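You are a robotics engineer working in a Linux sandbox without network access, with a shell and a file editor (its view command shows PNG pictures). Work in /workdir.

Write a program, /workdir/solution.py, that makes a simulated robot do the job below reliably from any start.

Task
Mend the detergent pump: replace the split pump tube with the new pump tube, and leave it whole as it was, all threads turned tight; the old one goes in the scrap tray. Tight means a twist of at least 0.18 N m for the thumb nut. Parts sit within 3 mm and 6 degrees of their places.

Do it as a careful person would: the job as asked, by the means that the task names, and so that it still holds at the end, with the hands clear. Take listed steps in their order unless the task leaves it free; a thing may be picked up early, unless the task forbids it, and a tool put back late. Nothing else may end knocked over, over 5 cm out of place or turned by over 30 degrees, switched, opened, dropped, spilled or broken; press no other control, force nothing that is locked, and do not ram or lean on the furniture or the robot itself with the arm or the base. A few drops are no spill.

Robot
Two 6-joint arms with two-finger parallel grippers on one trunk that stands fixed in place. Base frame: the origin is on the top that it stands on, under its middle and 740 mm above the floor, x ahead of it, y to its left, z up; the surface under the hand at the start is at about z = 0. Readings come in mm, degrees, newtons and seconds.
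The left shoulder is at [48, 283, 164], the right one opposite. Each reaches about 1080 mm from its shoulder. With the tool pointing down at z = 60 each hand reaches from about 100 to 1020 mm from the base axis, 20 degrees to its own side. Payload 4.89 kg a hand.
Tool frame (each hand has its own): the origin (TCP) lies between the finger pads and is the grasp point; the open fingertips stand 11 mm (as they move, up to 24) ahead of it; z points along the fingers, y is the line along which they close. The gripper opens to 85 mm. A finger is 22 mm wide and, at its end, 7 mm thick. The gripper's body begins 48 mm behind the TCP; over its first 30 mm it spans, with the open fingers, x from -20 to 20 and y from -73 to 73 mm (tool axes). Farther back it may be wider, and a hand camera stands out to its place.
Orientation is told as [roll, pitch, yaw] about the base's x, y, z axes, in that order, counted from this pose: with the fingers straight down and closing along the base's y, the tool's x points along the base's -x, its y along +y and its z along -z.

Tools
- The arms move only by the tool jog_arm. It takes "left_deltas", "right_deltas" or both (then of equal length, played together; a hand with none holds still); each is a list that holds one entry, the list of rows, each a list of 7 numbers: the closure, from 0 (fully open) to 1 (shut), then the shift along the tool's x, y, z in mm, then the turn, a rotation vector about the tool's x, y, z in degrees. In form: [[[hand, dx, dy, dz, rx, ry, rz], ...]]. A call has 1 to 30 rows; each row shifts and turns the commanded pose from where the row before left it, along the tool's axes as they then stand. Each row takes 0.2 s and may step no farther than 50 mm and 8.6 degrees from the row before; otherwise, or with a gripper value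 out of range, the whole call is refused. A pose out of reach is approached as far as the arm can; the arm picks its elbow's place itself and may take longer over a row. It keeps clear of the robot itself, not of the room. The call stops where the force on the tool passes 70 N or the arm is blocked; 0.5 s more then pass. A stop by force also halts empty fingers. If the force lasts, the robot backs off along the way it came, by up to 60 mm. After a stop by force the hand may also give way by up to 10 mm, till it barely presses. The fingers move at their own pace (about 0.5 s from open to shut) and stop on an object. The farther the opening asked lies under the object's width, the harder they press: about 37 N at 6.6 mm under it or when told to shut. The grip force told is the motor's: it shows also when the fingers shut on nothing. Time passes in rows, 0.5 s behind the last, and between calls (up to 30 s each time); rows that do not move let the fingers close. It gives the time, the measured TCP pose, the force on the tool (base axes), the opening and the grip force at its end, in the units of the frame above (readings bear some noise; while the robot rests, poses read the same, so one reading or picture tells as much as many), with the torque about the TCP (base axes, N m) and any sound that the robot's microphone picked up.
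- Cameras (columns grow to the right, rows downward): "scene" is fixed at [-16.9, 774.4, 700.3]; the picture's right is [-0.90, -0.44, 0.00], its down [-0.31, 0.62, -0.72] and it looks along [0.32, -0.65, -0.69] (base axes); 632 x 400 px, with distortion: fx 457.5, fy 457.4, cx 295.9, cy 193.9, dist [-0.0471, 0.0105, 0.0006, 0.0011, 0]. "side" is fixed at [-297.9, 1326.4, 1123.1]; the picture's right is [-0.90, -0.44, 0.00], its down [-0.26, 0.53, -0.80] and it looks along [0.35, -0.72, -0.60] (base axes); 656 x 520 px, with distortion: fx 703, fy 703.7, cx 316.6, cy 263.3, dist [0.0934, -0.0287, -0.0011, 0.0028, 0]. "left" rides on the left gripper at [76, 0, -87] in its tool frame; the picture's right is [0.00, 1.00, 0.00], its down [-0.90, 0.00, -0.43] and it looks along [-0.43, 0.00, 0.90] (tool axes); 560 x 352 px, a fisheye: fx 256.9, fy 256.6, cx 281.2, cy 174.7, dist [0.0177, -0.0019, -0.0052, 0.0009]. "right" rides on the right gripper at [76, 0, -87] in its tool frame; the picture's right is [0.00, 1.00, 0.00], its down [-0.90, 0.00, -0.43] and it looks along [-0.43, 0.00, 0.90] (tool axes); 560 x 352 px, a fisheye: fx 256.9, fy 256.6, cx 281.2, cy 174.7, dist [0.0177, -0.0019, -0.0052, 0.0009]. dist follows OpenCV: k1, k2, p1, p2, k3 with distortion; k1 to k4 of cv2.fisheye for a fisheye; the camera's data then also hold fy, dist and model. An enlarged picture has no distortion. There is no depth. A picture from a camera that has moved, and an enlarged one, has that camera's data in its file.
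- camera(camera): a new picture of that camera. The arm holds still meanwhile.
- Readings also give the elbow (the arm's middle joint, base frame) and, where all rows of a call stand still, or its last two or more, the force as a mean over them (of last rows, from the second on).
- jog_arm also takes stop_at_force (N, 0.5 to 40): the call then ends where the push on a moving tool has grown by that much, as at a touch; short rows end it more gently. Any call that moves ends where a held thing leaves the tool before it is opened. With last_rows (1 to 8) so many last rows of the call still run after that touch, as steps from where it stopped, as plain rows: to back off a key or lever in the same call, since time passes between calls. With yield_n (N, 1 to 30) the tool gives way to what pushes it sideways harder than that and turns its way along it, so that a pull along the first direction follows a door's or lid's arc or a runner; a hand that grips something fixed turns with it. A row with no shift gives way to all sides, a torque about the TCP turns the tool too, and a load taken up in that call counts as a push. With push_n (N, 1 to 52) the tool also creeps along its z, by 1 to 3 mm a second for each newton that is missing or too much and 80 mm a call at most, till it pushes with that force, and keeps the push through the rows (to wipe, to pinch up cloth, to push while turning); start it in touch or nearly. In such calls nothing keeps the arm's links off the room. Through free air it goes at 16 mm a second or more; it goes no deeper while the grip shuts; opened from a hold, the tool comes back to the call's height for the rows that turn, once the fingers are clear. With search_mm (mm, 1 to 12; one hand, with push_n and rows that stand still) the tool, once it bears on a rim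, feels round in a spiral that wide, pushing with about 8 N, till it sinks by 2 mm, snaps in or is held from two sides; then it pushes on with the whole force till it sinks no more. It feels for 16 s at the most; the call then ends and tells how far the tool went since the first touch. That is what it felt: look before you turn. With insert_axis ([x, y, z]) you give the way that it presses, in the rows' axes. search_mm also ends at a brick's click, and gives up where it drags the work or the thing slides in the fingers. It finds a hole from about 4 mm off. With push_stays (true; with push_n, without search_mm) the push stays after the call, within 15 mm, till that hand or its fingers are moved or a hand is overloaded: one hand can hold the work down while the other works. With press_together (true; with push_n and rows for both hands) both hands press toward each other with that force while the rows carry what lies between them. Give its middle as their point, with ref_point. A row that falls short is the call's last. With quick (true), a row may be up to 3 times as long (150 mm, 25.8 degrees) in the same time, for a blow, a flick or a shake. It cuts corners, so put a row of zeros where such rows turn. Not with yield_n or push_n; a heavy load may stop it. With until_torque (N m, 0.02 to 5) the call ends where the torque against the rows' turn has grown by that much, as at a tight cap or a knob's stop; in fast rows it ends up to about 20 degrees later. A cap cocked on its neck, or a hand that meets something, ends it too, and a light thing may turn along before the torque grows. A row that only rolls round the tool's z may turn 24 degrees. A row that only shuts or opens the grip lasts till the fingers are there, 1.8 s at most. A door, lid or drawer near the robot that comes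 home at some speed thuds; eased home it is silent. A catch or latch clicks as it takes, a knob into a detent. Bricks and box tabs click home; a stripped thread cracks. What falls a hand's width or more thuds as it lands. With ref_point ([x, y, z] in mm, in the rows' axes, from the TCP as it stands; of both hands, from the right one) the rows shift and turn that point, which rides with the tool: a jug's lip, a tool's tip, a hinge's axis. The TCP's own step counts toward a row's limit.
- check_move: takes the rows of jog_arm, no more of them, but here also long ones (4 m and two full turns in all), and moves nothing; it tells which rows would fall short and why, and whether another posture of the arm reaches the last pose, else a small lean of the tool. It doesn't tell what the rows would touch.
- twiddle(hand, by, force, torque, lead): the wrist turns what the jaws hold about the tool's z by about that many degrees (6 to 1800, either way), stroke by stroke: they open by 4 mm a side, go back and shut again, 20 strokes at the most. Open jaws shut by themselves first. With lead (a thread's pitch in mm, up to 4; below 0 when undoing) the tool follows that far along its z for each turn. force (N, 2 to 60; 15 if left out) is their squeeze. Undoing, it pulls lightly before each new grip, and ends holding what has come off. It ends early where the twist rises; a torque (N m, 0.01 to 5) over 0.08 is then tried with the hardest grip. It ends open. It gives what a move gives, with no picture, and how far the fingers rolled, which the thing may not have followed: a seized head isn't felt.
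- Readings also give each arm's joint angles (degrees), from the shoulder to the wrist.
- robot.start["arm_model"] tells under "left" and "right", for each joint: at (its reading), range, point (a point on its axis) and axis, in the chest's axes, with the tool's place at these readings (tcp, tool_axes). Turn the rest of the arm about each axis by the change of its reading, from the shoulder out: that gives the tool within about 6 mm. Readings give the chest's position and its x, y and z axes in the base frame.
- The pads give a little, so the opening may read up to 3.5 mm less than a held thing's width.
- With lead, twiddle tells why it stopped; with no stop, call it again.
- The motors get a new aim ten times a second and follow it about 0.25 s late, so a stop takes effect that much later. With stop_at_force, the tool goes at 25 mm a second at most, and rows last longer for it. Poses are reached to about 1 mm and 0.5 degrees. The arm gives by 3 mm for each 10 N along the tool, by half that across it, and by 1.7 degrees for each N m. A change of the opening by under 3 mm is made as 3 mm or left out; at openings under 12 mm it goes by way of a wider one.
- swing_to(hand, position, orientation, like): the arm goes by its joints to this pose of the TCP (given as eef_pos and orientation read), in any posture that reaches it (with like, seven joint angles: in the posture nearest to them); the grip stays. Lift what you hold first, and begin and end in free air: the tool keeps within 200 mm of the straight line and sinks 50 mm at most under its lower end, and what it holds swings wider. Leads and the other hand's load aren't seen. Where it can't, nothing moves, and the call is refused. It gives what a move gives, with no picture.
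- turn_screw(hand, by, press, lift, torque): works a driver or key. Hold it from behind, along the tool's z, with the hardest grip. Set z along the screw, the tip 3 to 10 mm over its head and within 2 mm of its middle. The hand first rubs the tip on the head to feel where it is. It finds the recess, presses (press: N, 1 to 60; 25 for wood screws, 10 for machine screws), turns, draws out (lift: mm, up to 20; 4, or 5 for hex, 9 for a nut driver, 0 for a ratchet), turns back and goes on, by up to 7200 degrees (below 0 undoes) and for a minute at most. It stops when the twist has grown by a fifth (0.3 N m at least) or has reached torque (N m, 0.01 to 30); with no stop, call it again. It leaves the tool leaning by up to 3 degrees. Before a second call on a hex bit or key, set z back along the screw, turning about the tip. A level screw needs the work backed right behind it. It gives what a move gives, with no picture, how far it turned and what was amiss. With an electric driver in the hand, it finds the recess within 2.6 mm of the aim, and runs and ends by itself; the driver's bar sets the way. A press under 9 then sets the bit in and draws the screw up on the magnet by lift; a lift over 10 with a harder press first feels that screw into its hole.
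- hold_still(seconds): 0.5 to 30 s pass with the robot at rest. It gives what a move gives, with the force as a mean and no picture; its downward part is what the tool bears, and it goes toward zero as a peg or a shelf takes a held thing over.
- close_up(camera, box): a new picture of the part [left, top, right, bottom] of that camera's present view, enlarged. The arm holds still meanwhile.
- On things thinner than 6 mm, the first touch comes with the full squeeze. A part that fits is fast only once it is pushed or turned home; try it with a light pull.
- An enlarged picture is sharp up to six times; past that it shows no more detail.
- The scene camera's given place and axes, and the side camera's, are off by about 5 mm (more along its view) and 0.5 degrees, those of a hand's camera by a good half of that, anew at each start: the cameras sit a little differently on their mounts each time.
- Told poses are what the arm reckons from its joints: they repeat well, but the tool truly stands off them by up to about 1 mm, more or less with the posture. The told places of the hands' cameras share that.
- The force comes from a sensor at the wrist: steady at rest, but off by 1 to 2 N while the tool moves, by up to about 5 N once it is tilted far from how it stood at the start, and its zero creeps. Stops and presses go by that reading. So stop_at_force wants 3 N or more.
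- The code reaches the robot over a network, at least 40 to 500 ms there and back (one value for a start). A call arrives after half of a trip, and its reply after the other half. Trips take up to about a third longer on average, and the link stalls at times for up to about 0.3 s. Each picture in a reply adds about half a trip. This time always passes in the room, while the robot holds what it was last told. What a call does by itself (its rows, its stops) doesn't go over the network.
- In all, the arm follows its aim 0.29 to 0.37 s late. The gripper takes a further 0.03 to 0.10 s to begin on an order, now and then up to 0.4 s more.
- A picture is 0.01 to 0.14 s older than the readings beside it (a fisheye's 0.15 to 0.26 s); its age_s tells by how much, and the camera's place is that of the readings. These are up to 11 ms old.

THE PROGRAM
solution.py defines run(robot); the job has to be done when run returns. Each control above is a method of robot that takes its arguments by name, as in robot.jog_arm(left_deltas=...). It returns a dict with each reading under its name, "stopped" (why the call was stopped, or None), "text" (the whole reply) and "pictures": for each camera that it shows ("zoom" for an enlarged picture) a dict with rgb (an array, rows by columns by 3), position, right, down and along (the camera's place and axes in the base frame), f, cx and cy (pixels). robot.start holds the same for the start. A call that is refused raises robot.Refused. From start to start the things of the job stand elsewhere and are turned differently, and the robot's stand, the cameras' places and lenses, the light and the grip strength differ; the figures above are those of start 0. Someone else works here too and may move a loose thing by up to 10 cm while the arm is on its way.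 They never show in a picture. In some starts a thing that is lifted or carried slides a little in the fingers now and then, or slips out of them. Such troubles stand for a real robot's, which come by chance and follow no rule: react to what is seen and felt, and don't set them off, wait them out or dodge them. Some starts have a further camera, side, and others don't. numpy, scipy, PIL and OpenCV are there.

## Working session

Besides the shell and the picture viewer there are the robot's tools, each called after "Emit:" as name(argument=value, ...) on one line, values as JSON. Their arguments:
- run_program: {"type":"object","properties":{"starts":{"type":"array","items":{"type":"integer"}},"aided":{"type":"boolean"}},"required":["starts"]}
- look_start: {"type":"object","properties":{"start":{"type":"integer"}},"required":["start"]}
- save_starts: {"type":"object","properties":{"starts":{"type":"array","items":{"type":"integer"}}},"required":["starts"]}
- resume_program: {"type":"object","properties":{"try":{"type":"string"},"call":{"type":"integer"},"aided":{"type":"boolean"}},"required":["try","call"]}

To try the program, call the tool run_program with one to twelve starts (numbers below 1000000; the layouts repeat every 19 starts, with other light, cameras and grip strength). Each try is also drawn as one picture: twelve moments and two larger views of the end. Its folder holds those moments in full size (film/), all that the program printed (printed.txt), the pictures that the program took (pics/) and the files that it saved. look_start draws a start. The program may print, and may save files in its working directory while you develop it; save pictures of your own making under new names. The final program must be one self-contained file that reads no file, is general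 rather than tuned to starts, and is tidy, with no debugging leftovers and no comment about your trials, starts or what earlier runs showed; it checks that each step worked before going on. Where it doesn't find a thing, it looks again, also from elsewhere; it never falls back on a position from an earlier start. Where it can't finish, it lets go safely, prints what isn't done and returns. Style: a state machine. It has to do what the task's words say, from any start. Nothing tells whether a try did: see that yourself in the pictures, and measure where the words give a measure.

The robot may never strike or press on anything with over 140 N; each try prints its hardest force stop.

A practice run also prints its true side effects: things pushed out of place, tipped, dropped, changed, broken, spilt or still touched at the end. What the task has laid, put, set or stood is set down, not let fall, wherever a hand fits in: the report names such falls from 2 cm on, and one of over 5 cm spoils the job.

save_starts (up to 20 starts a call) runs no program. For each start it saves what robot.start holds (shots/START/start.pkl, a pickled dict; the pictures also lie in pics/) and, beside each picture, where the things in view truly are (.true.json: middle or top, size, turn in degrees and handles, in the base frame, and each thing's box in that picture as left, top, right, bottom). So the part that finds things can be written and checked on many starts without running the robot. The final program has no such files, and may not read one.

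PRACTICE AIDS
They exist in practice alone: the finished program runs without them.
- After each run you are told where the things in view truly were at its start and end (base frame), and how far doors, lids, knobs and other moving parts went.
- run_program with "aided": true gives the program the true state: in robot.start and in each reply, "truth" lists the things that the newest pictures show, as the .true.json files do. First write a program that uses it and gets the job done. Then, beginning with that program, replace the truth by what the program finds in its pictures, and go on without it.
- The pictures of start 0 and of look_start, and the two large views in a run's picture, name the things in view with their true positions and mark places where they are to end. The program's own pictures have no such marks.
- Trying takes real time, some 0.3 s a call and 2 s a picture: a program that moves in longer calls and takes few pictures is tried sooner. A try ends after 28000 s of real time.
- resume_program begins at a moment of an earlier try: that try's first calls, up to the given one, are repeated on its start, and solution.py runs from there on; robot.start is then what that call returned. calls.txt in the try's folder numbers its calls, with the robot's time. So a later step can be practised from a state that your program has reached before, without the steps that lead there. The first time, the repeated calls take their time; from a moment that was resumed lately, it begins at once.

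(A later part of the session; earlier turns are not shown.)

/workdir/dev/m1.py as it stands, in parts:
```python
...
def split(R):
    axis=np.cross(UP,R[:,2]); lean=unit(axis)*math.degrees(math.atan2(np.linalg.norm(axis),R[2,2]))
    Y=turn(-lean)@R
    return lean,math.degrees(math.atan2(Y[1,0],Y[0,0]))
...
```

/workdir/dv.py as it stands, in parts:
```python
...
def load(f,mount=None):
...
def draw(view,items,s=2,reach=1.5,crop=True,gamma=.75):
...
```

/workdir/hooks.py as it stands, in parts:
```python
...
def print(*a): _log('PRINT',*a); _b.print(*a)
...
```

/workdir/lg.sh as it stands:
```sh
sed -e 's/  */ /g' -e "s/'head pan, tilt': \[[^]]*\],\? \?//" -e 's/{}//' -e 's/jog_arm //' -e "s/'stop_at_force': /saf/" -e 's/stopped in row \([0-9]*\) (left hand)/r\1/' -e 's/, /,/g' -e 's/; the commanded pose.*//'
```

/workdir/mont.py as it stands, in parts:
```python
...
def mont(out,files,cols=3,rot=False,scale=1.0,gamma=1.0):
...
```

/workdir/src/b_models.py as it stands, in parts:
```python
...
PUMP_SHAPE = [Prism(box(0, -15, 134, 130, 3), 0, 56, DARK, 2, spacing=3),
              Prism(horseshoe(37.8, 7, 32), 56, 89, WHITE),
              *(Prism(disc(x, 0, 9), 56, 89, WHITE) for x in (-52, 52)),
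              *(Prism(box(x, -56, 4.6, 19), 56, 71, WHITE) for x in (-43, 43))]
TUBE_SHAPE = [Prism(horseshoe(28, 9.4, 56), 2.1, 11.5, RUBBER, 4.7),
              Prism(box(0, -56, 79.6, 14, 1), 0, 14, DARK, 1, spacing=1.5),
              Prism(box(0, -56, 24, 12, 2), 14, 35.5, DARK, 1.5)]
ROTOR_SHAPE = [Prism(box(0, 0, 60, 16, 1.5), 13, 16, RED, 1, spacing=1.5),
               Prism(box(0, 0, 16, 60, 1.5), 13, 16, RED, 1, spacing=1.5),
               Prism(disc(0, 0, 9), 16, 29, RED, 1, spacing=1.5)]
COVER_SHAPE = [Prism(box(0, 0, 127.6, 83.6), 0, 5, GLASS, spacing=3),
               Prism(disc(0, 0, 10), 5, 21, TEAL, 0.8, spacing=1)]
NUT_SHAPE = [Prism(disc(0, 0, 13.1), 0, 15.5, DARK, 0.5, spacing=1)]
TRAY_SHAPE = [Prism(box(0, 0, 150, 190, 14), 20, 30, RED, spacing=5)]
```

View /workdir/runs/011_start14/film.png

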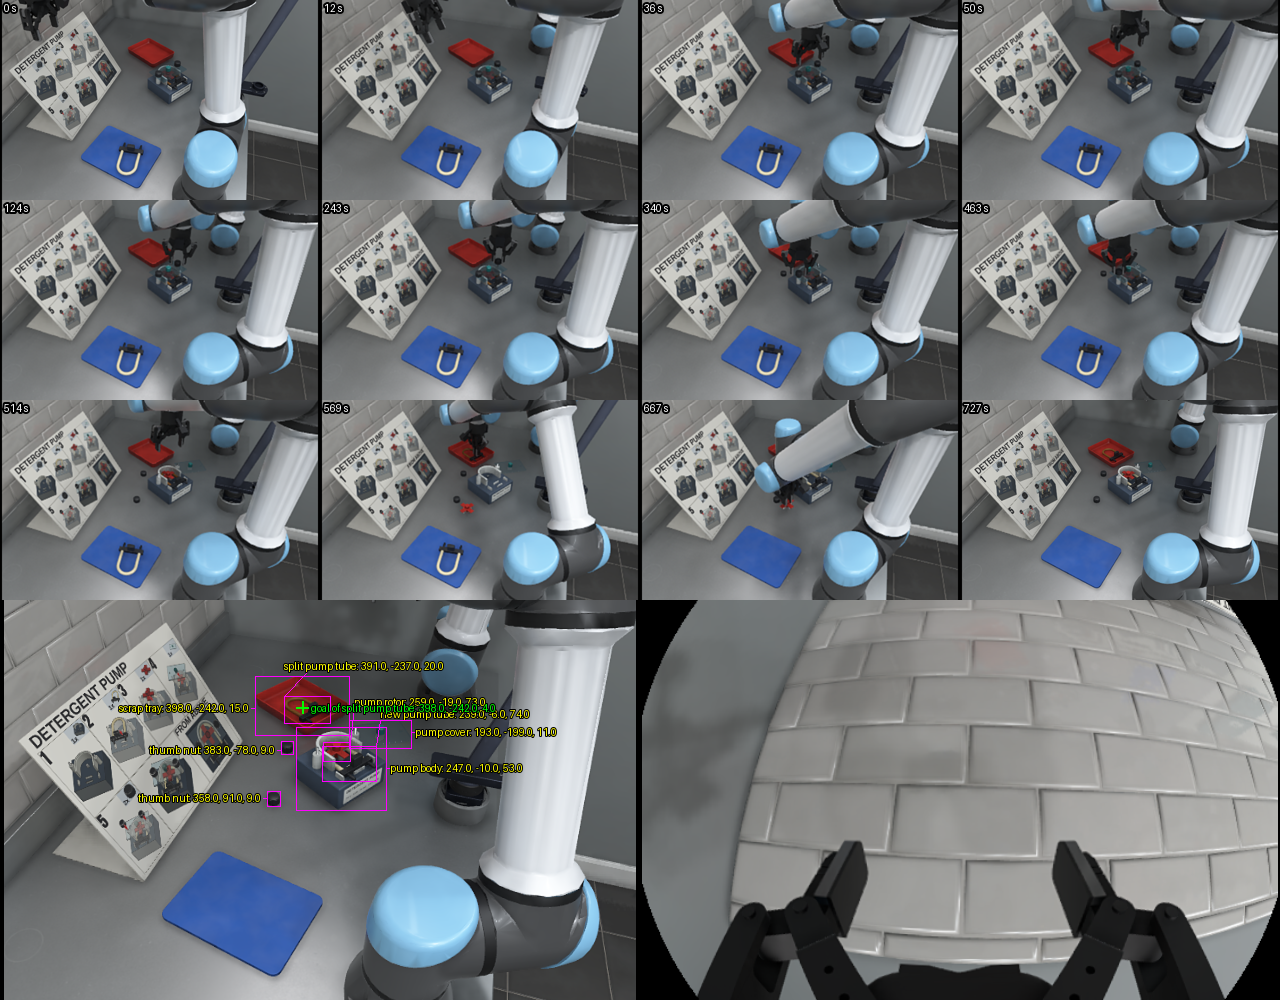

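```bash
cd /workdir && cat > st.py <<'E'
import re,sys,glob,collections,numpy as np
np.set_printoptions(precision=2,suppress=True,linewidth=200)
D=collections.defaultdict(list)
for f in sorted(sum([glob.glob('runs/%s_start*/log.txt'%r) for r in sys.argv[1:]],[])):
    st=''
    for l in open(f):
        if l.startswith('STATE'): st=l.split()[1]
        m=re.match(r' FIT (.*?) ([A-Z]+|) ?\[(.*?)\] q (\S+) .*?(?:ERR \[(.*?)\]|$)',l)
        if m and st!='get_bearings':
            e=np.array(m.group(5).split(),float) if m.group(5) else np.zeros(4)
            D[(m.group(1),m.group(2),st)].append((float(m.group(4)),np.hypot(*e[:2]),f.split('/')[1]))
for k,v in sorted(D.items()):
    q=np.array([x[0] for x in v]); e=np.array([x[1] for x in v])
    print(k,len(v),'q',np.sort(q)[:4],'med %.2f'%np.median(q),'err',np.sort(e)[-3:],'med %.2f'%np.median(e),v[q.argmin()][2])
E
python3 st.py 011; for f in runs/011_*/log.txt; do echo $f $(awk '/STATE calibrate/{exit} /FIT/' $f | sed -e 's/ FIT \(...\).*q \([0-9.]*\).*/\1 \2/' | tr '\n' ' '); done; grep -c search_mm runs/011_*/log.txt | tr '\n' ' '
```

```text
('pump body', 'FIXED', 'calibrate') 72 q [0.69 0.69 0.73 0.73] med 0.83 err [4.   4.84 4.85] med 0.76 011_start10
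('pump body', 'STANDING', 'calibrate') 72 q [0.74 0.75 0.75 0.76] med 0.83 err [4.   4.84 4.85] med 0.76 011_start14
('pump body', 'STANDING', 'check_seat') 52 q [0.74 0.79 0.8  0.8 ] med 0.89 err [1.81 1.96 2.38] med 0.92 011_start10
('pump body', 'STANDING', 'find') 60 q [0.77 0.79 0.8  0.83] med 0.87 err [1.88 1.9  2.1 ] med 0.74 011_start10
('pump body', 'STANDING', 'insert') 52 q [0.74 0.76 0.82 0.83] med 0.91 err [1.84 1.93 2.09] med 0.95 011_start10
('pump body', 'STANDING', 'take') 60 q [0.67 0.69 0.71 0.71] med 0.88 err [1.96 2.04 2.3 ] med 0.89 011_start11
('pump body', 'STANDING', 'tighten') 20 q [0.76 0.82 0.82 0.84] med 0.89 err [1.58 1.72 1.87] med 0.82 011_start10
('pump cover', 'HELD', 'carry') 22 q [0.77 0.79 0.8  0.82] med 0.86 err [1.08 1.43 2.  ] med 0.85 011_start4
('pump cover', 'HELD', 'insert') 10 q [0.73 0.73 0.75 0.8 ] med 0.81 err [1.1  1.17 1.34] med 1.02 011_start18
('pump cover', 'SEATED', 'check_seat') 10 q [0.86 0.87 0.9  0.92] med 0.94 err [1.25 1.26 1.6 ] med 1.12 011_start18
('pump cover', 'STANDING', 'find') 10 q [0.95 0.95 0.96 0.96] med 0.96 err [1.36 1.5  1.63] med 0.67 011_start12
('pump cover', 'STANDING', 'take') 10 q [0.87 0.87 0.9  0.91] med 0.92 err [1.28 1.3  1.53] med 0.81 011_start4
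('pump rotor', 'HELD', 'carry') 23 q [0.66 0.67 0.67 0.69] med 0.79 err [1.   1.08 1.52] med 0.67 011_start5
('pump rotor', 'HELD', 'insert') 11 q [0.61 0.72 0.73 0.74] med 0.76 err [1.42 1.53 1.58] med 0.63 011_start14
('pump rotor', 'SEATED', 'check_seat') 11 q [0.77 0.77 0.78 0.8 ] med 0.82 err [1.12 1.4  1.66] med 1.00 011_start14
('pump rotor', 'STANDING', 'find') 11 q [0.86 0.88 0.89 0.9 ] med 0.90 err [1.03 1.56 1.82] med 0.91 011_start8
('pump rotor', 'STANDING', 'take') 11 q [0.85 0.86 0.86 0.87] med 0.88 err [1.06 1.22 1.75] med 0.90 011_start14
('scrap tray', 'STANDING', 'check_tray') 12 q [0.99 1.   1.   1.  ] med 1.00 err [1.06 1.3  1.71] med 0.80 011_start0
('scrap tray', 'STANDING', 'discard') 12 q [0.96 0.97 0.98 0.98] med 0.99 err [1.06 1.17 1.48] med 0.71 011_start4
('thumb nut', 'ANYHOW', 'find') 17 q [0.   0.   0.14 0.16] med 0.37 err [217.88 221.62 228.11] med 25.77 011_start11
('thumb nut', 'HELD', 'carry') 44 q [0.77 0.82 0.87 0.88] med 0.98 err [1.34 1.4  1.43] med 0.71 011_start12
('thumb nut', 'HELD', 'insert') 20 q [0.84 0.93 0.93 0.95] med 0.98 err [1.24 1.26 1.26] med 0.90 011_start0
('thumb nut', 'SEATED', 'check_seat') 20 q [0.59 0.69 0.85 0.86] med 0.94 err [1.81 1.84 1.84] med 0.82 011_start18
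('thumb nut', 'STANDING', 'find') 21 q [0.   0.99 1.   1.  ] med 1.00 err [ 1.56  1.7  74.77] med 0.99 011_start11
('thumb nut', 'STANDING', 'take') 21 q [0.   0.96 0.99 0.99] med 1.00 err [ 1.2   1.63 74.77] med 0.94 011_start11
('tube', 'ANYHOW', 'find') 12 q [0.3  0.8  0.81 0.85] med 0.88 err [ 1.66  2.47 64.77] med 1.00 011_start2
('tube', 'HELD', 'carry') 33 q [0.2  0.32 0.39 0.46] med 0.95 err [1.51 1.58 3.2 ] med 0.95 011_start8
('tube', 'HELD', 'insert') 11 q [0.51 0.53 0.86 0.9 ] med 0.93 err [1.49 1.75 1.78] med 0.63 011_start5
('tube', 'SEATED', 'check_seat') 11 q [0.37 0.49 0.49 0.51] med 0.61 err [1.33 1.57 1.84] med 0.76 011_start4
('tube', 'STANDING', 'check_tray') 12 q [0.6  0.68 0.72 0.74] med 0.78 err [1.28 1.48 2.2 ] med 1.02 011_start14
('tube', 'STANDING', 'find') 10 q [0.84 0.85 0.88 0.88] med 0.90 err [1.39 1.7  2.8 ] med 0.92 011_start12
('tube', 'STANDING', 'take') 21 q [0.8  0.81 0.81 0.84] med 0.90 err [2.1  2.18 2.88] med 1.12 011_start12
runs/011_start0/log.txt pum 0.45 pum 0.32 pum 0.34 pum 0.30 scr 0.89 scr 0.41 scr 0.90 scr 0.41 tub 0.76 tub 0.36 tub 0.35 tub 0.27
runs/011_start10/log.txt pum 0.68 pum 0.45 pum 0.27 pum 0.37 scr 0.75 scr 0.36 scr 0.80 scr 0.38 tub 0.81 tub 0.47 tub 0.00 tub 0.86
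runs/011_start11/log.txt pum 0.39 pum 0.37 pum 0.28 pum 0.27 scr 0.80 scr 0.83 scr 0.36 scr 0.34 tub 0.80 tub 0.49 tub 0.19 tub 0.30
runs/011_start12/log.txt pum 0.70 pum 0.45 pum 0.21 pum 0.22 scr 0.74 scr 0.73 scr 0.75 scr 0.41 tub 0.76 tub 0.63 tub 0.00 tub 0.00
runs/011_start14/log.txt pum 0.58 pum 0.21 pum 0.20 pum 0.32 scr 0.64 scr 0.62 scr 0.38 scr 0.29 tub 0.75 tub 0.48 tub 0.16 tub 0.24
runs/011_start18/log.txt pum 0.62 pum 0.35 pum 0.31 pum 0.26 scr 0.91 scr 0.90 scr 0.91 scr 0.43 tub 0.55 tub 0.37 tub 0.00 tub 0.29
runs/011_start2/log.txt pum 0.69 pum 0.54 pum 0.54 pum 0.22 scr 0.77 scr 0.26 scr 0.37 scr 0.34 tub 0.40 tub 0.72 tub 0.00 tub 0.33
runs/011_start4/log.txt pum 0.57 pum 0.41 pum 0.29 pum 0.28 scr 0.88 scr 0.35 scr 0.35 scr 0.37 tub 0.88 tub 0.31 tub 0.33 tub 0.27
runs/011_start5/log.txt pum 0.65 pum 0.27 pum 0.25 pum 0.23 scr 0.72 scr 0.32 scr 0.34 scr 0.55 tub 0.82 tub 0.83 tub 0.24 tub 0.43
runs/011_start6/log.txt pum 0.44 pum 0.34 pum 0.34 pum 0.34 scr 0.91 scr 0.91 scr 0.38 scr 0.33 tub 0.91 tub 0.38 tub 0.28 tub 0.32
runs/011_start7/log.txt pum 0.67 pum 0.49 pum 0.34 pum 0.36 scr 0.84 scr 0.81 scr 0.86 scr 0.47 tub 0.92 tub 0.26 tub 0.35 tub 0.31
runs/011_start8/log.txt pum 0.65 pum 0.51 pum 0.50 pum 0.20 scr 0.71 scr 0.21 scr 0.71 scr 0.35 tub 0.81 tub 0.48 tub 0.37 tub 0.37
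runs/011_start0/log.txt:0 runs/011_start10/log.txt:0 runs/011_start11/log.txt:0 runs/011_start12/log.txt:0 runs/011_start14/log.txt:0 runs/011_start18/log.txt:0 runs/011_start2/log.txt:0 runs/011_start4/log.txt:0 runs/011_start5/log.txt:0 runs/011_start6/log.txt:0 runs/011_start7/log.txt:0 runs/011_start8/log.txt:0 
```

```bash
cd /workdir && awk '/STATE find first thumb nut/{n++} n==2' runs/011_start7/log.txt | sh lg.sh | cut -c1-250 | head -64; grep -h "FIT.*HELD" runs/0{09,11}_*/log.txt | sed -e 's/.*FIT \(.*\) HELD.*moved \[\([^]]*\)\].*/\2 \1/' | awk '($3>1.5||$3<-1.5)'
```

```text
STATE find first thumb nut real 1262
 #234 t 718.1 [408.5,108.2,154.6] [0.1,0.3,-25.4] F [-0.4,-0.1,-0.4] M [-0.03,-0.04,0.01] w 84.8 0.1 J6 -0.1 
 #236 close_up {'camera': 'left','box': [231,92,325,186]}
 FIT thumb nut STANDING [236] q 1.00 [ 404.3 110.9 -0. -179.8 -0. -0. ] moved [ 1. -1.4 -0. 0. 0. 0. ] ERR [-0.7 -0.1 -0. 6.2] tilt 0
STATE take first thumb nut real 1267
 #238 t 722.2 [404.3,110.3,66.8] [-0.1,-0.1,-60.0] F [-0.2,0.0,0.0] M [-0.03,0.01,0.04] w 41.9 0.0 J6 -34.9 
 #240 close_up {'camera': 'left','box': [231,136,325,230]}
 FIT thumb nut STANDING [240] q 1.00 [ 404.3 110.7 -0. -179.8 -0. -0. ] moved [ 0. 0.3 -0. 0. 0. 0. ] ERR [-0.7 -0.3 -0. 6.2] tilt 0
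 #241 {saf6} t 726.2 [404.4,110.1,26.7] [-0.1,0.0,-59.5] F [0.1,-0.5,0.2] M [0.04,0.04,0.04] w 41.9 0.0 J6 -34.3 
 #242 t 728.2 [404.4,110.1,26.6] [-0.1,0.0,-59.5] F [0.0,-0.2,-0.1] M [-0.01,0.01,0.04] w 26.9 30.7 J6 -34.3 
STATE lift first thumb nut real 1278
 #243 {saf9} t 729.9 [403.9,110.3,42.2] [-0.1,0.0,-59.5] F [0.0,-0.2,-0.1] M [0.01,0.02,0.02] w 26.9 30.8 J6 -34.3 
STATE carry first thumb nut real 1280
 #244 t 732.0 [403.7,110.7,180.1] [-0.1,0.0,-59.5] F [-0.1,-0.3,-0.5] M [0.02,0.0,0.02] w 26.9 30.3 J6 -34.3 
 #246 close_up {'camera': 'left','box': [228,170,324,266]}
 FIT thumb nut HELD [246] q 1.00 [ 402.9 110.7 153.9 -179.8 0.1 -0.5] moved [ 0.5 0.4 0.4 0. -0.1 0.5] ERR [-1.1 -0.3 0.9 6.2] tilt 0
STATE insert first thumb nut real 1286
 #247 t 735.0 [280.4,95.1,198.1] [-0.1,0.0,-35.8] F [0.2,-0.3,-0.6] M [0.02,0.06,0.01] w 26.9 30.5 J6 0.1 
 #249 close_up {'camera': 'left','box': [155,0,399,243]}
 FIT pump body STANDING [249] q 0.83 [272.8 111.6 -0. -89.9 -0. -0. ] moved [ 0.1 -0. 0. -0. -0. -0. ] ERR [-1.2 -0.4 -0.5 0.1] tilt 0
 #251 close_up {'camera': 'left','box': [226,170,322,266]}
 FIT thumb nut HELD [251] q 1.00 [ 279.5 95.2 171.7 -156.1 0.1 -0.7] moved [-0. -0.4 -0.2 0. 0.3 0.2] ERR [-0.5 0.2 -0.3 5.9] tilt 0
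 #252 t 738.5 [273.7,59.7,149.8] [-0.3,0.5,-41.0] F [-0.2,0.0,-0.2] M [-0.03,-0.01,0.03] w 26.9 30.5 J6 -0.4 
 #253 {saf5} t 741.5 [274.2,59.2,126.6] [-0.2,0.5,-40.9] F [-0.1,-0.2,0.7] M [-0.02,0.03,0.03] w 26.9 31.1 J6 -0.4 STOP r11: the force on the tool changed by as much as was asked
 #254 {saf9} t 743.5 [274.3,59.2,126.6] [-0.4,0.7,-41.0] F [-0.3,-1.1,0.1] M [0.15,-0.24,0.0] w 26.9 30.5 J6 -0.5 STOP r4: the force on the tool changed by as much as was asked
 #255 t 744.8 [274.3,59.3,126.5] [-0.6,0.2,-40.9] F [-0.4,-0.6,0.0] M [0.05,-0.05,0.03] w 40.6 0.0 J6 -0.6 
 #256 t 746.3 [274.3,59.3,155.0] [-0.6,0.2,-40.9] F [0.0,-0.2,-0.6] M [-0.01,0.02,0.01] w 40.6 0.0 J6 -0.6 
STATE tighten first thumb nut real 1309
 #257 t 748.2 [280.5,94.9,198.7] [-0.1,0.4,-35.7] F [-0.2,-0.5,-0.7] M [0.05,-0.01,0.01] w 40.6 0.1 J6 0.1 
 #259 close_up {'camera': 'left','box': [156,0,399,242]}
 FIT pump body STANDING [259] q 0.84 [272.6 111.3 -0. -90.1 -0. -0. ] moved [ 0.3 -0.1 -0. -0.2 0. -0. ] ERR [-1.4 -0.7 -0.5 -0.1] tilt 0
 #260 t 750.7 [272.9,59.8,151.6] [-0.1,-0.1,-41.0] F [-0.2,-0.4,0.2] M [0.0,0.02,0.03] w 40.6 0.0 J6 -0.3 
 #261 {saf5} t 753.0 [272.5,59.3,128.1] [-0.1,-0.1,-40.9] F [0.1,-0.5,0.0] M [0.03,0.04,0.02] w 40.6 0.0 J6 -0.2 
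 #262 twiddle {'hand': 'left','by': 1800,'lead': 1.0,'force': 20,'torque': 0.3} t 817.2 [272.9,58.9,127.0] [1.0,0.2,168.5] F [-0.2,-0.2,-0.7] M [0.0,-0.01,0.03] w 40.6 0.0 J6 -151.2 {'fingers rolled': 1050.0,'strokes': 7}
 #263 {saf5} t 818.4 [272.7,59.6,124.7] [-0.1,-0.1,168.5] F [-0.2,-0.5,-0.2] M [0.04,0.0,0.04] w 40.6 0.0 J6 -150.7 
 #264 twiddle {'hand': 'left','by': 1800,'lead': 1.0,'force': 20,'torque': 0.3} t 878.8 [273.2,58.3,122.4] [0.8,0.1,168.8] F [-0.2,-0.5,-0.3] M [0.03,0.01,0.04] w 40.6 0.0 J6 -150.8 {'fingers rolled': 900.0,'strokes': 6}
 #265 {saf5} t 879.9 [272.8,59.4,122.0] [-0.3,-0.1,168.8] F [-0.5,0.2,0.0] M [-0.07,-0.05,0.01] w 40.6 0.1 J6 -150.3 
 #266 twiddle {'hand': 'left','by': 1800,'lead': 1.0,'force': 20,'torque': 0.3} t 915.9 [273.3,58.1,122.8] [-0.2,0.5,-17.1] F [-0.4,0.4,-0.5] M [-0.09,-0.03,0.02] w 40.6 0.1 J6 23.6 STOP the twist at the wrist rose to the torque asked for {'fingers r
 #267 t 917.2 [273.2,58.0,122.9] [-0.3,0.5,-17.0] F [-1.6,-1.1,0.6] M [0.23,-0.15,-0.02] w 26.9 30.7 J6 23.6 
 #268 t 918.3 [273.1,58.0,122.9] [-0.2,0.5,-18.7] F [-1.3,0.5,0.7] M [-0.07,0.02,0.37] w 26.9 31.2 J6 21.9 
 #269 t 919.6 [273.1,58.0,122.8] [-0.2,0.5,-19.4] F [-0.5,0.1,-0.7] M [-0.05,-0.05,0.02] w 40.6 0.0 J6 21.3 
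 #270 t 921.2 [273.4,58.0,155.4] [-0.2,0.5,-19.4] F [-0.4,-0.2,-0.4] M [0.0,-0.04,0.01] w 40.6 0.0 J6 21.3 
STATE check_seat first thumb nut real 1567
 #271 t 923.1 [280.0,95.3,198.5] [-0.2,0.0,-35.5] F [-0.3,-0.4,-0.5] M [0.02,-0.03,0.01] w 85.1 0.2 J6 0.3 
 #273 close_up {'camera': 'left','box': [156,0,399,242]}
 FIT pump body STANDING [273] q 0.84 [272.5 110. -0. -90.5 -0. -0. ] moved [ 1.2 -0.2 -0. -0.4 -0. -0. ] ERR [-1.5 0. -0.5 -0.5] tilt 0
 FIT thumb nut SEATED [273] q 0.95 [272.2 57.8 93.3 -90.5 -0.2 -0.1] moved [ 0.2 0.2 -0.7 -0. 0.1 -0.2] ERR [-1.8 -0.2 -0.7 98.5] tilt 0
STATE advance first thumb nut real 1570
STATE find second thumb nut real 1570
 #274 t 926.2 [404.0,39.6,154.9] [0.0,-0.1,-32.9] F [-0.4,0.2,-0.4] M [-0.07,-0.04,0.03] w 85.1 0.0 J6 -0.1 
 #276 close_up {'camera': 'left','box': [232,90,326,184]}
 FIT thumb nut STANDING [276] q 1.00 [399.8 41.5 -0. -14.9 -0. -0. ] moved [-0.6 -0.7 -0. 0. -0. -0. ] ERR [-1.2 -0.5 -0. 10.1] tilt 0
STATE take second thumb nut real 1574
 #278 t 930.5 [399.7,41.7,66.2] [0.1,0.1,-75.0] F [0.0,-0.1,0.2] M [-0.01,0.03,0.03] w 41.9 0.1 J6 -42.1 
 #280 close_up {'camera': 'left','box': [230,138,324,232]}
 FIT thumb nut STANDING [280] q 1.00 [400.2 41.5 -0. -14.9 -0. -0. ] moved [ 0.4 0.1 -0. -0. -0. -0. ] ERR [-0.8 -0.5 -0. 10.1] tilt 0
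 #281 {saf6} t 934.4 [400.0,41.4,26.5] [0.1,0.1,-75.0] F [-0.4,0.3,-0.1] M [-0.07,-0.03,0.03] w 41.9 0.1 J6 -42.1 
 #282 t 936.3 [400.0,41.5,26.4] [0.1,0.1,-75.0] F [-0.3,0.2,-0.2] M [-0.07,-0.01,0.03] w 26.9 30.6 J6 -42.1 
STATE lift second thumb nut real 1585
 #283 {saf9} t 938.0 [399.6,41.7,43.0] [0.1,0.1,-75.0] F [0.3,0.1,-0.7] M [-0.05,0.07,0.01] w 26.9 30.7 J6 -42.1 
STATE carry second thumb nut real 1587
 #284 t 940.2 [400.4,41.7,179.8] [0.1,0.1,-75.0] F [-0.2,-0.1,-1.2] M [-0.01,0.01,0.02] w 26.9 30.8 J6 -42.2 
 #286 close_up {'camera': 'left','box': [228,171,324,267]}
 FIT thumb nut HELD [286] q 1.00 [399.7 41.4 153.5 -14.9 -0.1 -0.4] moved [-0.6 -0.4 0.1 -0. 0. -0.4] ERR [-1.3 -0.6 0.5 11.1] tilt 0
-0.5 -0.  -2.9  0.7  1.1 -0.9 tube
-0.4 -0.5 -6.6 -0.5  0.3  1.1 tube
 0.4 -0.  -1.7  0.6  0.3  0.1 tube
-0.1 -0.3  1.7  0.   0.1 -0.2 thumb nut
 0.   0.8 -4.4  0.1  0.3  0.7 tube
 -0.1  -0.2  -3.7 -10.4   0.8  -0.2 pump rotor
-0.4  0.4  1.6  0.  -0.3 -0.3 thumb nut
 0.2  0.5 -4.1 -0.9  0.2  0.5 tube
-0.2  0.4  2.1 -0.  -0.  -0.  thumb nut
 0.2 -0.4  2.3  0.   0.4  0.2 thumb nut
-0.2  0.4  2.  -0.   0.1 -0.2 thumb nut
-0.5  0.4 -6.1  0.3  0.2 -0.8 tube
-0.2  1.1  1.7 -0.  -0.3 -0.1 thumb nut
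-0.7 -0.  -3.6 -0.4  0.4 -0.1 tube
-0.2  0.  -2.7  0.3  0.2  0.1 tube
-0.1 -1.  -6.5 -0.   0.3 -0.3 tube
```

```bash
cd /workdir && grep -h "FIT tube SEATED" runs/011_start4/log.txt; grep -h "FIT thumb nut SEATED" runs/011_start18/log.txt; grep -H "FIT tube HELD.*q 0.[2-5]" runs/011_*/log.txt | cut -c1-250| sh lg.sh; cat mont.py; cat > sv.py <<'E'
from dv import *
import sys
SH={'pump':PUMP_SHAPE,'scrap tray':TRAY_SHAPE,'split tube':TUBE_SHAPE,'new tube':TUBE_SHAPE,'rotor':ROTOR_SHAPE,'cover':COVER_SHAPE,'first thumb nut':NUT_SHAPE,'second thumb nut':NUT_SHAPE}
def show(run,n,name,s=1.0,crop=False):
    v=load('runs/%s/p%03d.pkl'%(run,n)); P=v.picture['poses']
    items=[(SH[name],P[name])]+[(SH[k],p) for k,p in P.items() if k!=name and k!='scrap tray']
    return draw(v,items,s=s,crop=crop)
E
```

```text
 FIT tube SEATED [180] q 0.37 [ 369.7  -98.2   55.5 -123.     0.1    0.8] moved [-0.2 -0.6 -0.5 -0.  -0.7 -0.3] ERR [-1.  -0.4 -1.  -0. ] tilt 1
 FIT thumb nut SEATED [272] q 0.59 [ 299.4  -54.1   93.7 -103.    -0.    -0.3] moved [ 0.2 -0.1 -0.3 -0.   0.3  0. ] ERR [  0.4  -0.1  -0.3 108. ] tilt 0
 FIT thumb nut SEATED [312] q 0.98 [ 321.1   50.8   93.3 -101.7   -0.4   -0.5] moved [-0.2 -0.1 -0.7 -0.   0.5 -0.3] ERR [ 0.1  0.8 -0.7 56.3] tilt 0
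runs/011_start11/log.txt: FIT tube HELD [150] q 0.39 [ 298.5 397.6 137.3 -111.4 0.4 0.1] moved [-0.2 -0.1 -0.5 0.4 0.6 0.3] ERR [ 0.7 0.4 -1.2 0.6] tilt 0
runs/011_start4/log.txt: FIT tube HELD [172] q 0.53 [ 336.4 -149.7 154.1 133.3 -1.2 1.6] moved [ 0.2 0.2 0.8 -0.4 1. 0.3] ERR [-1.7 -0.4 0.6 -0.7] tilt 0
runs/011_start5/log.txt: FIT tube HELD [172] q 0.51 [297.7 -65.3 147.4 136.3 0.2 0.5] moved [ 0. 0.1 -1.3 -0.3 -0. 0.2] ERR [-1.2 -0.2 -1.1 -0.7] tilt 0
runs/011_start6/log.txt: FIT tube HELD [149] q 0.46 [ 227.6 356.1 136.4 -131.4 0.4 0. ] moved [0.7 0.2 0.1 0.3 0.8 0.2] ERR [-0.8 -0.2 -0.1 0.6] tilt 0
runs/011_start7/log.txt: FIT tube HELD [150] q 0.32 [ 251.1 350.8 134. -119.1 0.6 -0.1] moved [-0.7 -0. -3.6 -0.4 0.4 -0.1] ERR [-0.4 1.1 -3.5 -0.1] tilt 1
runs/011_start8/log.txt: FIT tube HELD [150] q 0.20 [310.6 359.9 133.9 -97.2 0.4 1.1] moved [-0.2 0. -2.7 0.3 0.2 0.1] ERR [-0.7 -0.2 -2.6 -0.2] tilt 1
import sys,cv2,numpy as np
def mont(out,files,cols=3,rot=False,scale=1.0,gamma=1.0):
    ims=[cv2.imread(f) if isinstance(f,str) else f for f in files]
    if rot: ims=[cv2.rotate(i,cv2.ROTATE_180) for i in ims]
    ims=[cv2.resize(i,None,fx=scale,fy=scale,interpolation=cv2.INTER_CUBIC if scale>1 else cv2.INTER_AREA) for i in ims]
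    h=max(i.shape[0] for i in ims); w=max(i.shape[1] for i in ims)
    rows=(len(ims)+cols-1)//cols
    M=np.zeros((rows*h,cols*w,3),np.uint8)
    for k,i in enumerate(ims):
        M[k//cols*h:k//cols*h+i.shape[0],k%cols*w:k%cols*w+i.shape[1]]=i
    if gamma!=1: M=(255*(M/255.)**gamma).astype(np.uint8)
    cv2.imwrite(out,M)
if __name__=='__main__':
    import argparse
    a=argparse.ArgumentParser(); a.add_argument('out'); a.add_argument('f',nargs='+'); a.add_argument('-c',type=int,default=3); a.add_argument('-r',action='store_true'); a.add_argument('-s',type=float,default=1); a.add_argument('-g',type=float,default=1)
    a=a.parse_args(); mont(a.out,a.f,a.c,a.r,a.s,a.g)
```

```bash
cd /workdir && python3 -c "
from sv import *
ims=[show('011_start4',180,'new tube'),show('011_start18',272,'first thumb nut'),show('011_start8',150,'new tube'),show('011_start4',172,'new tube')]
print([i.shape for i in ims])
v=[load('runs/011_start11/p%03d.pkl'%n) for n in (6,8)]
for w in v: ims.append(draw(w,[(PUMP_SHAPE,tp(v[0].picture['truth'],'pump body'))],s=1.15,reach=5,crop=False))
mont('v/m1.png',ims,3,scale=.85)
"
```

```text
[(560, 560, 3), (560, 560, 3), (560, 560, 3), (560, 560, 3)]
```

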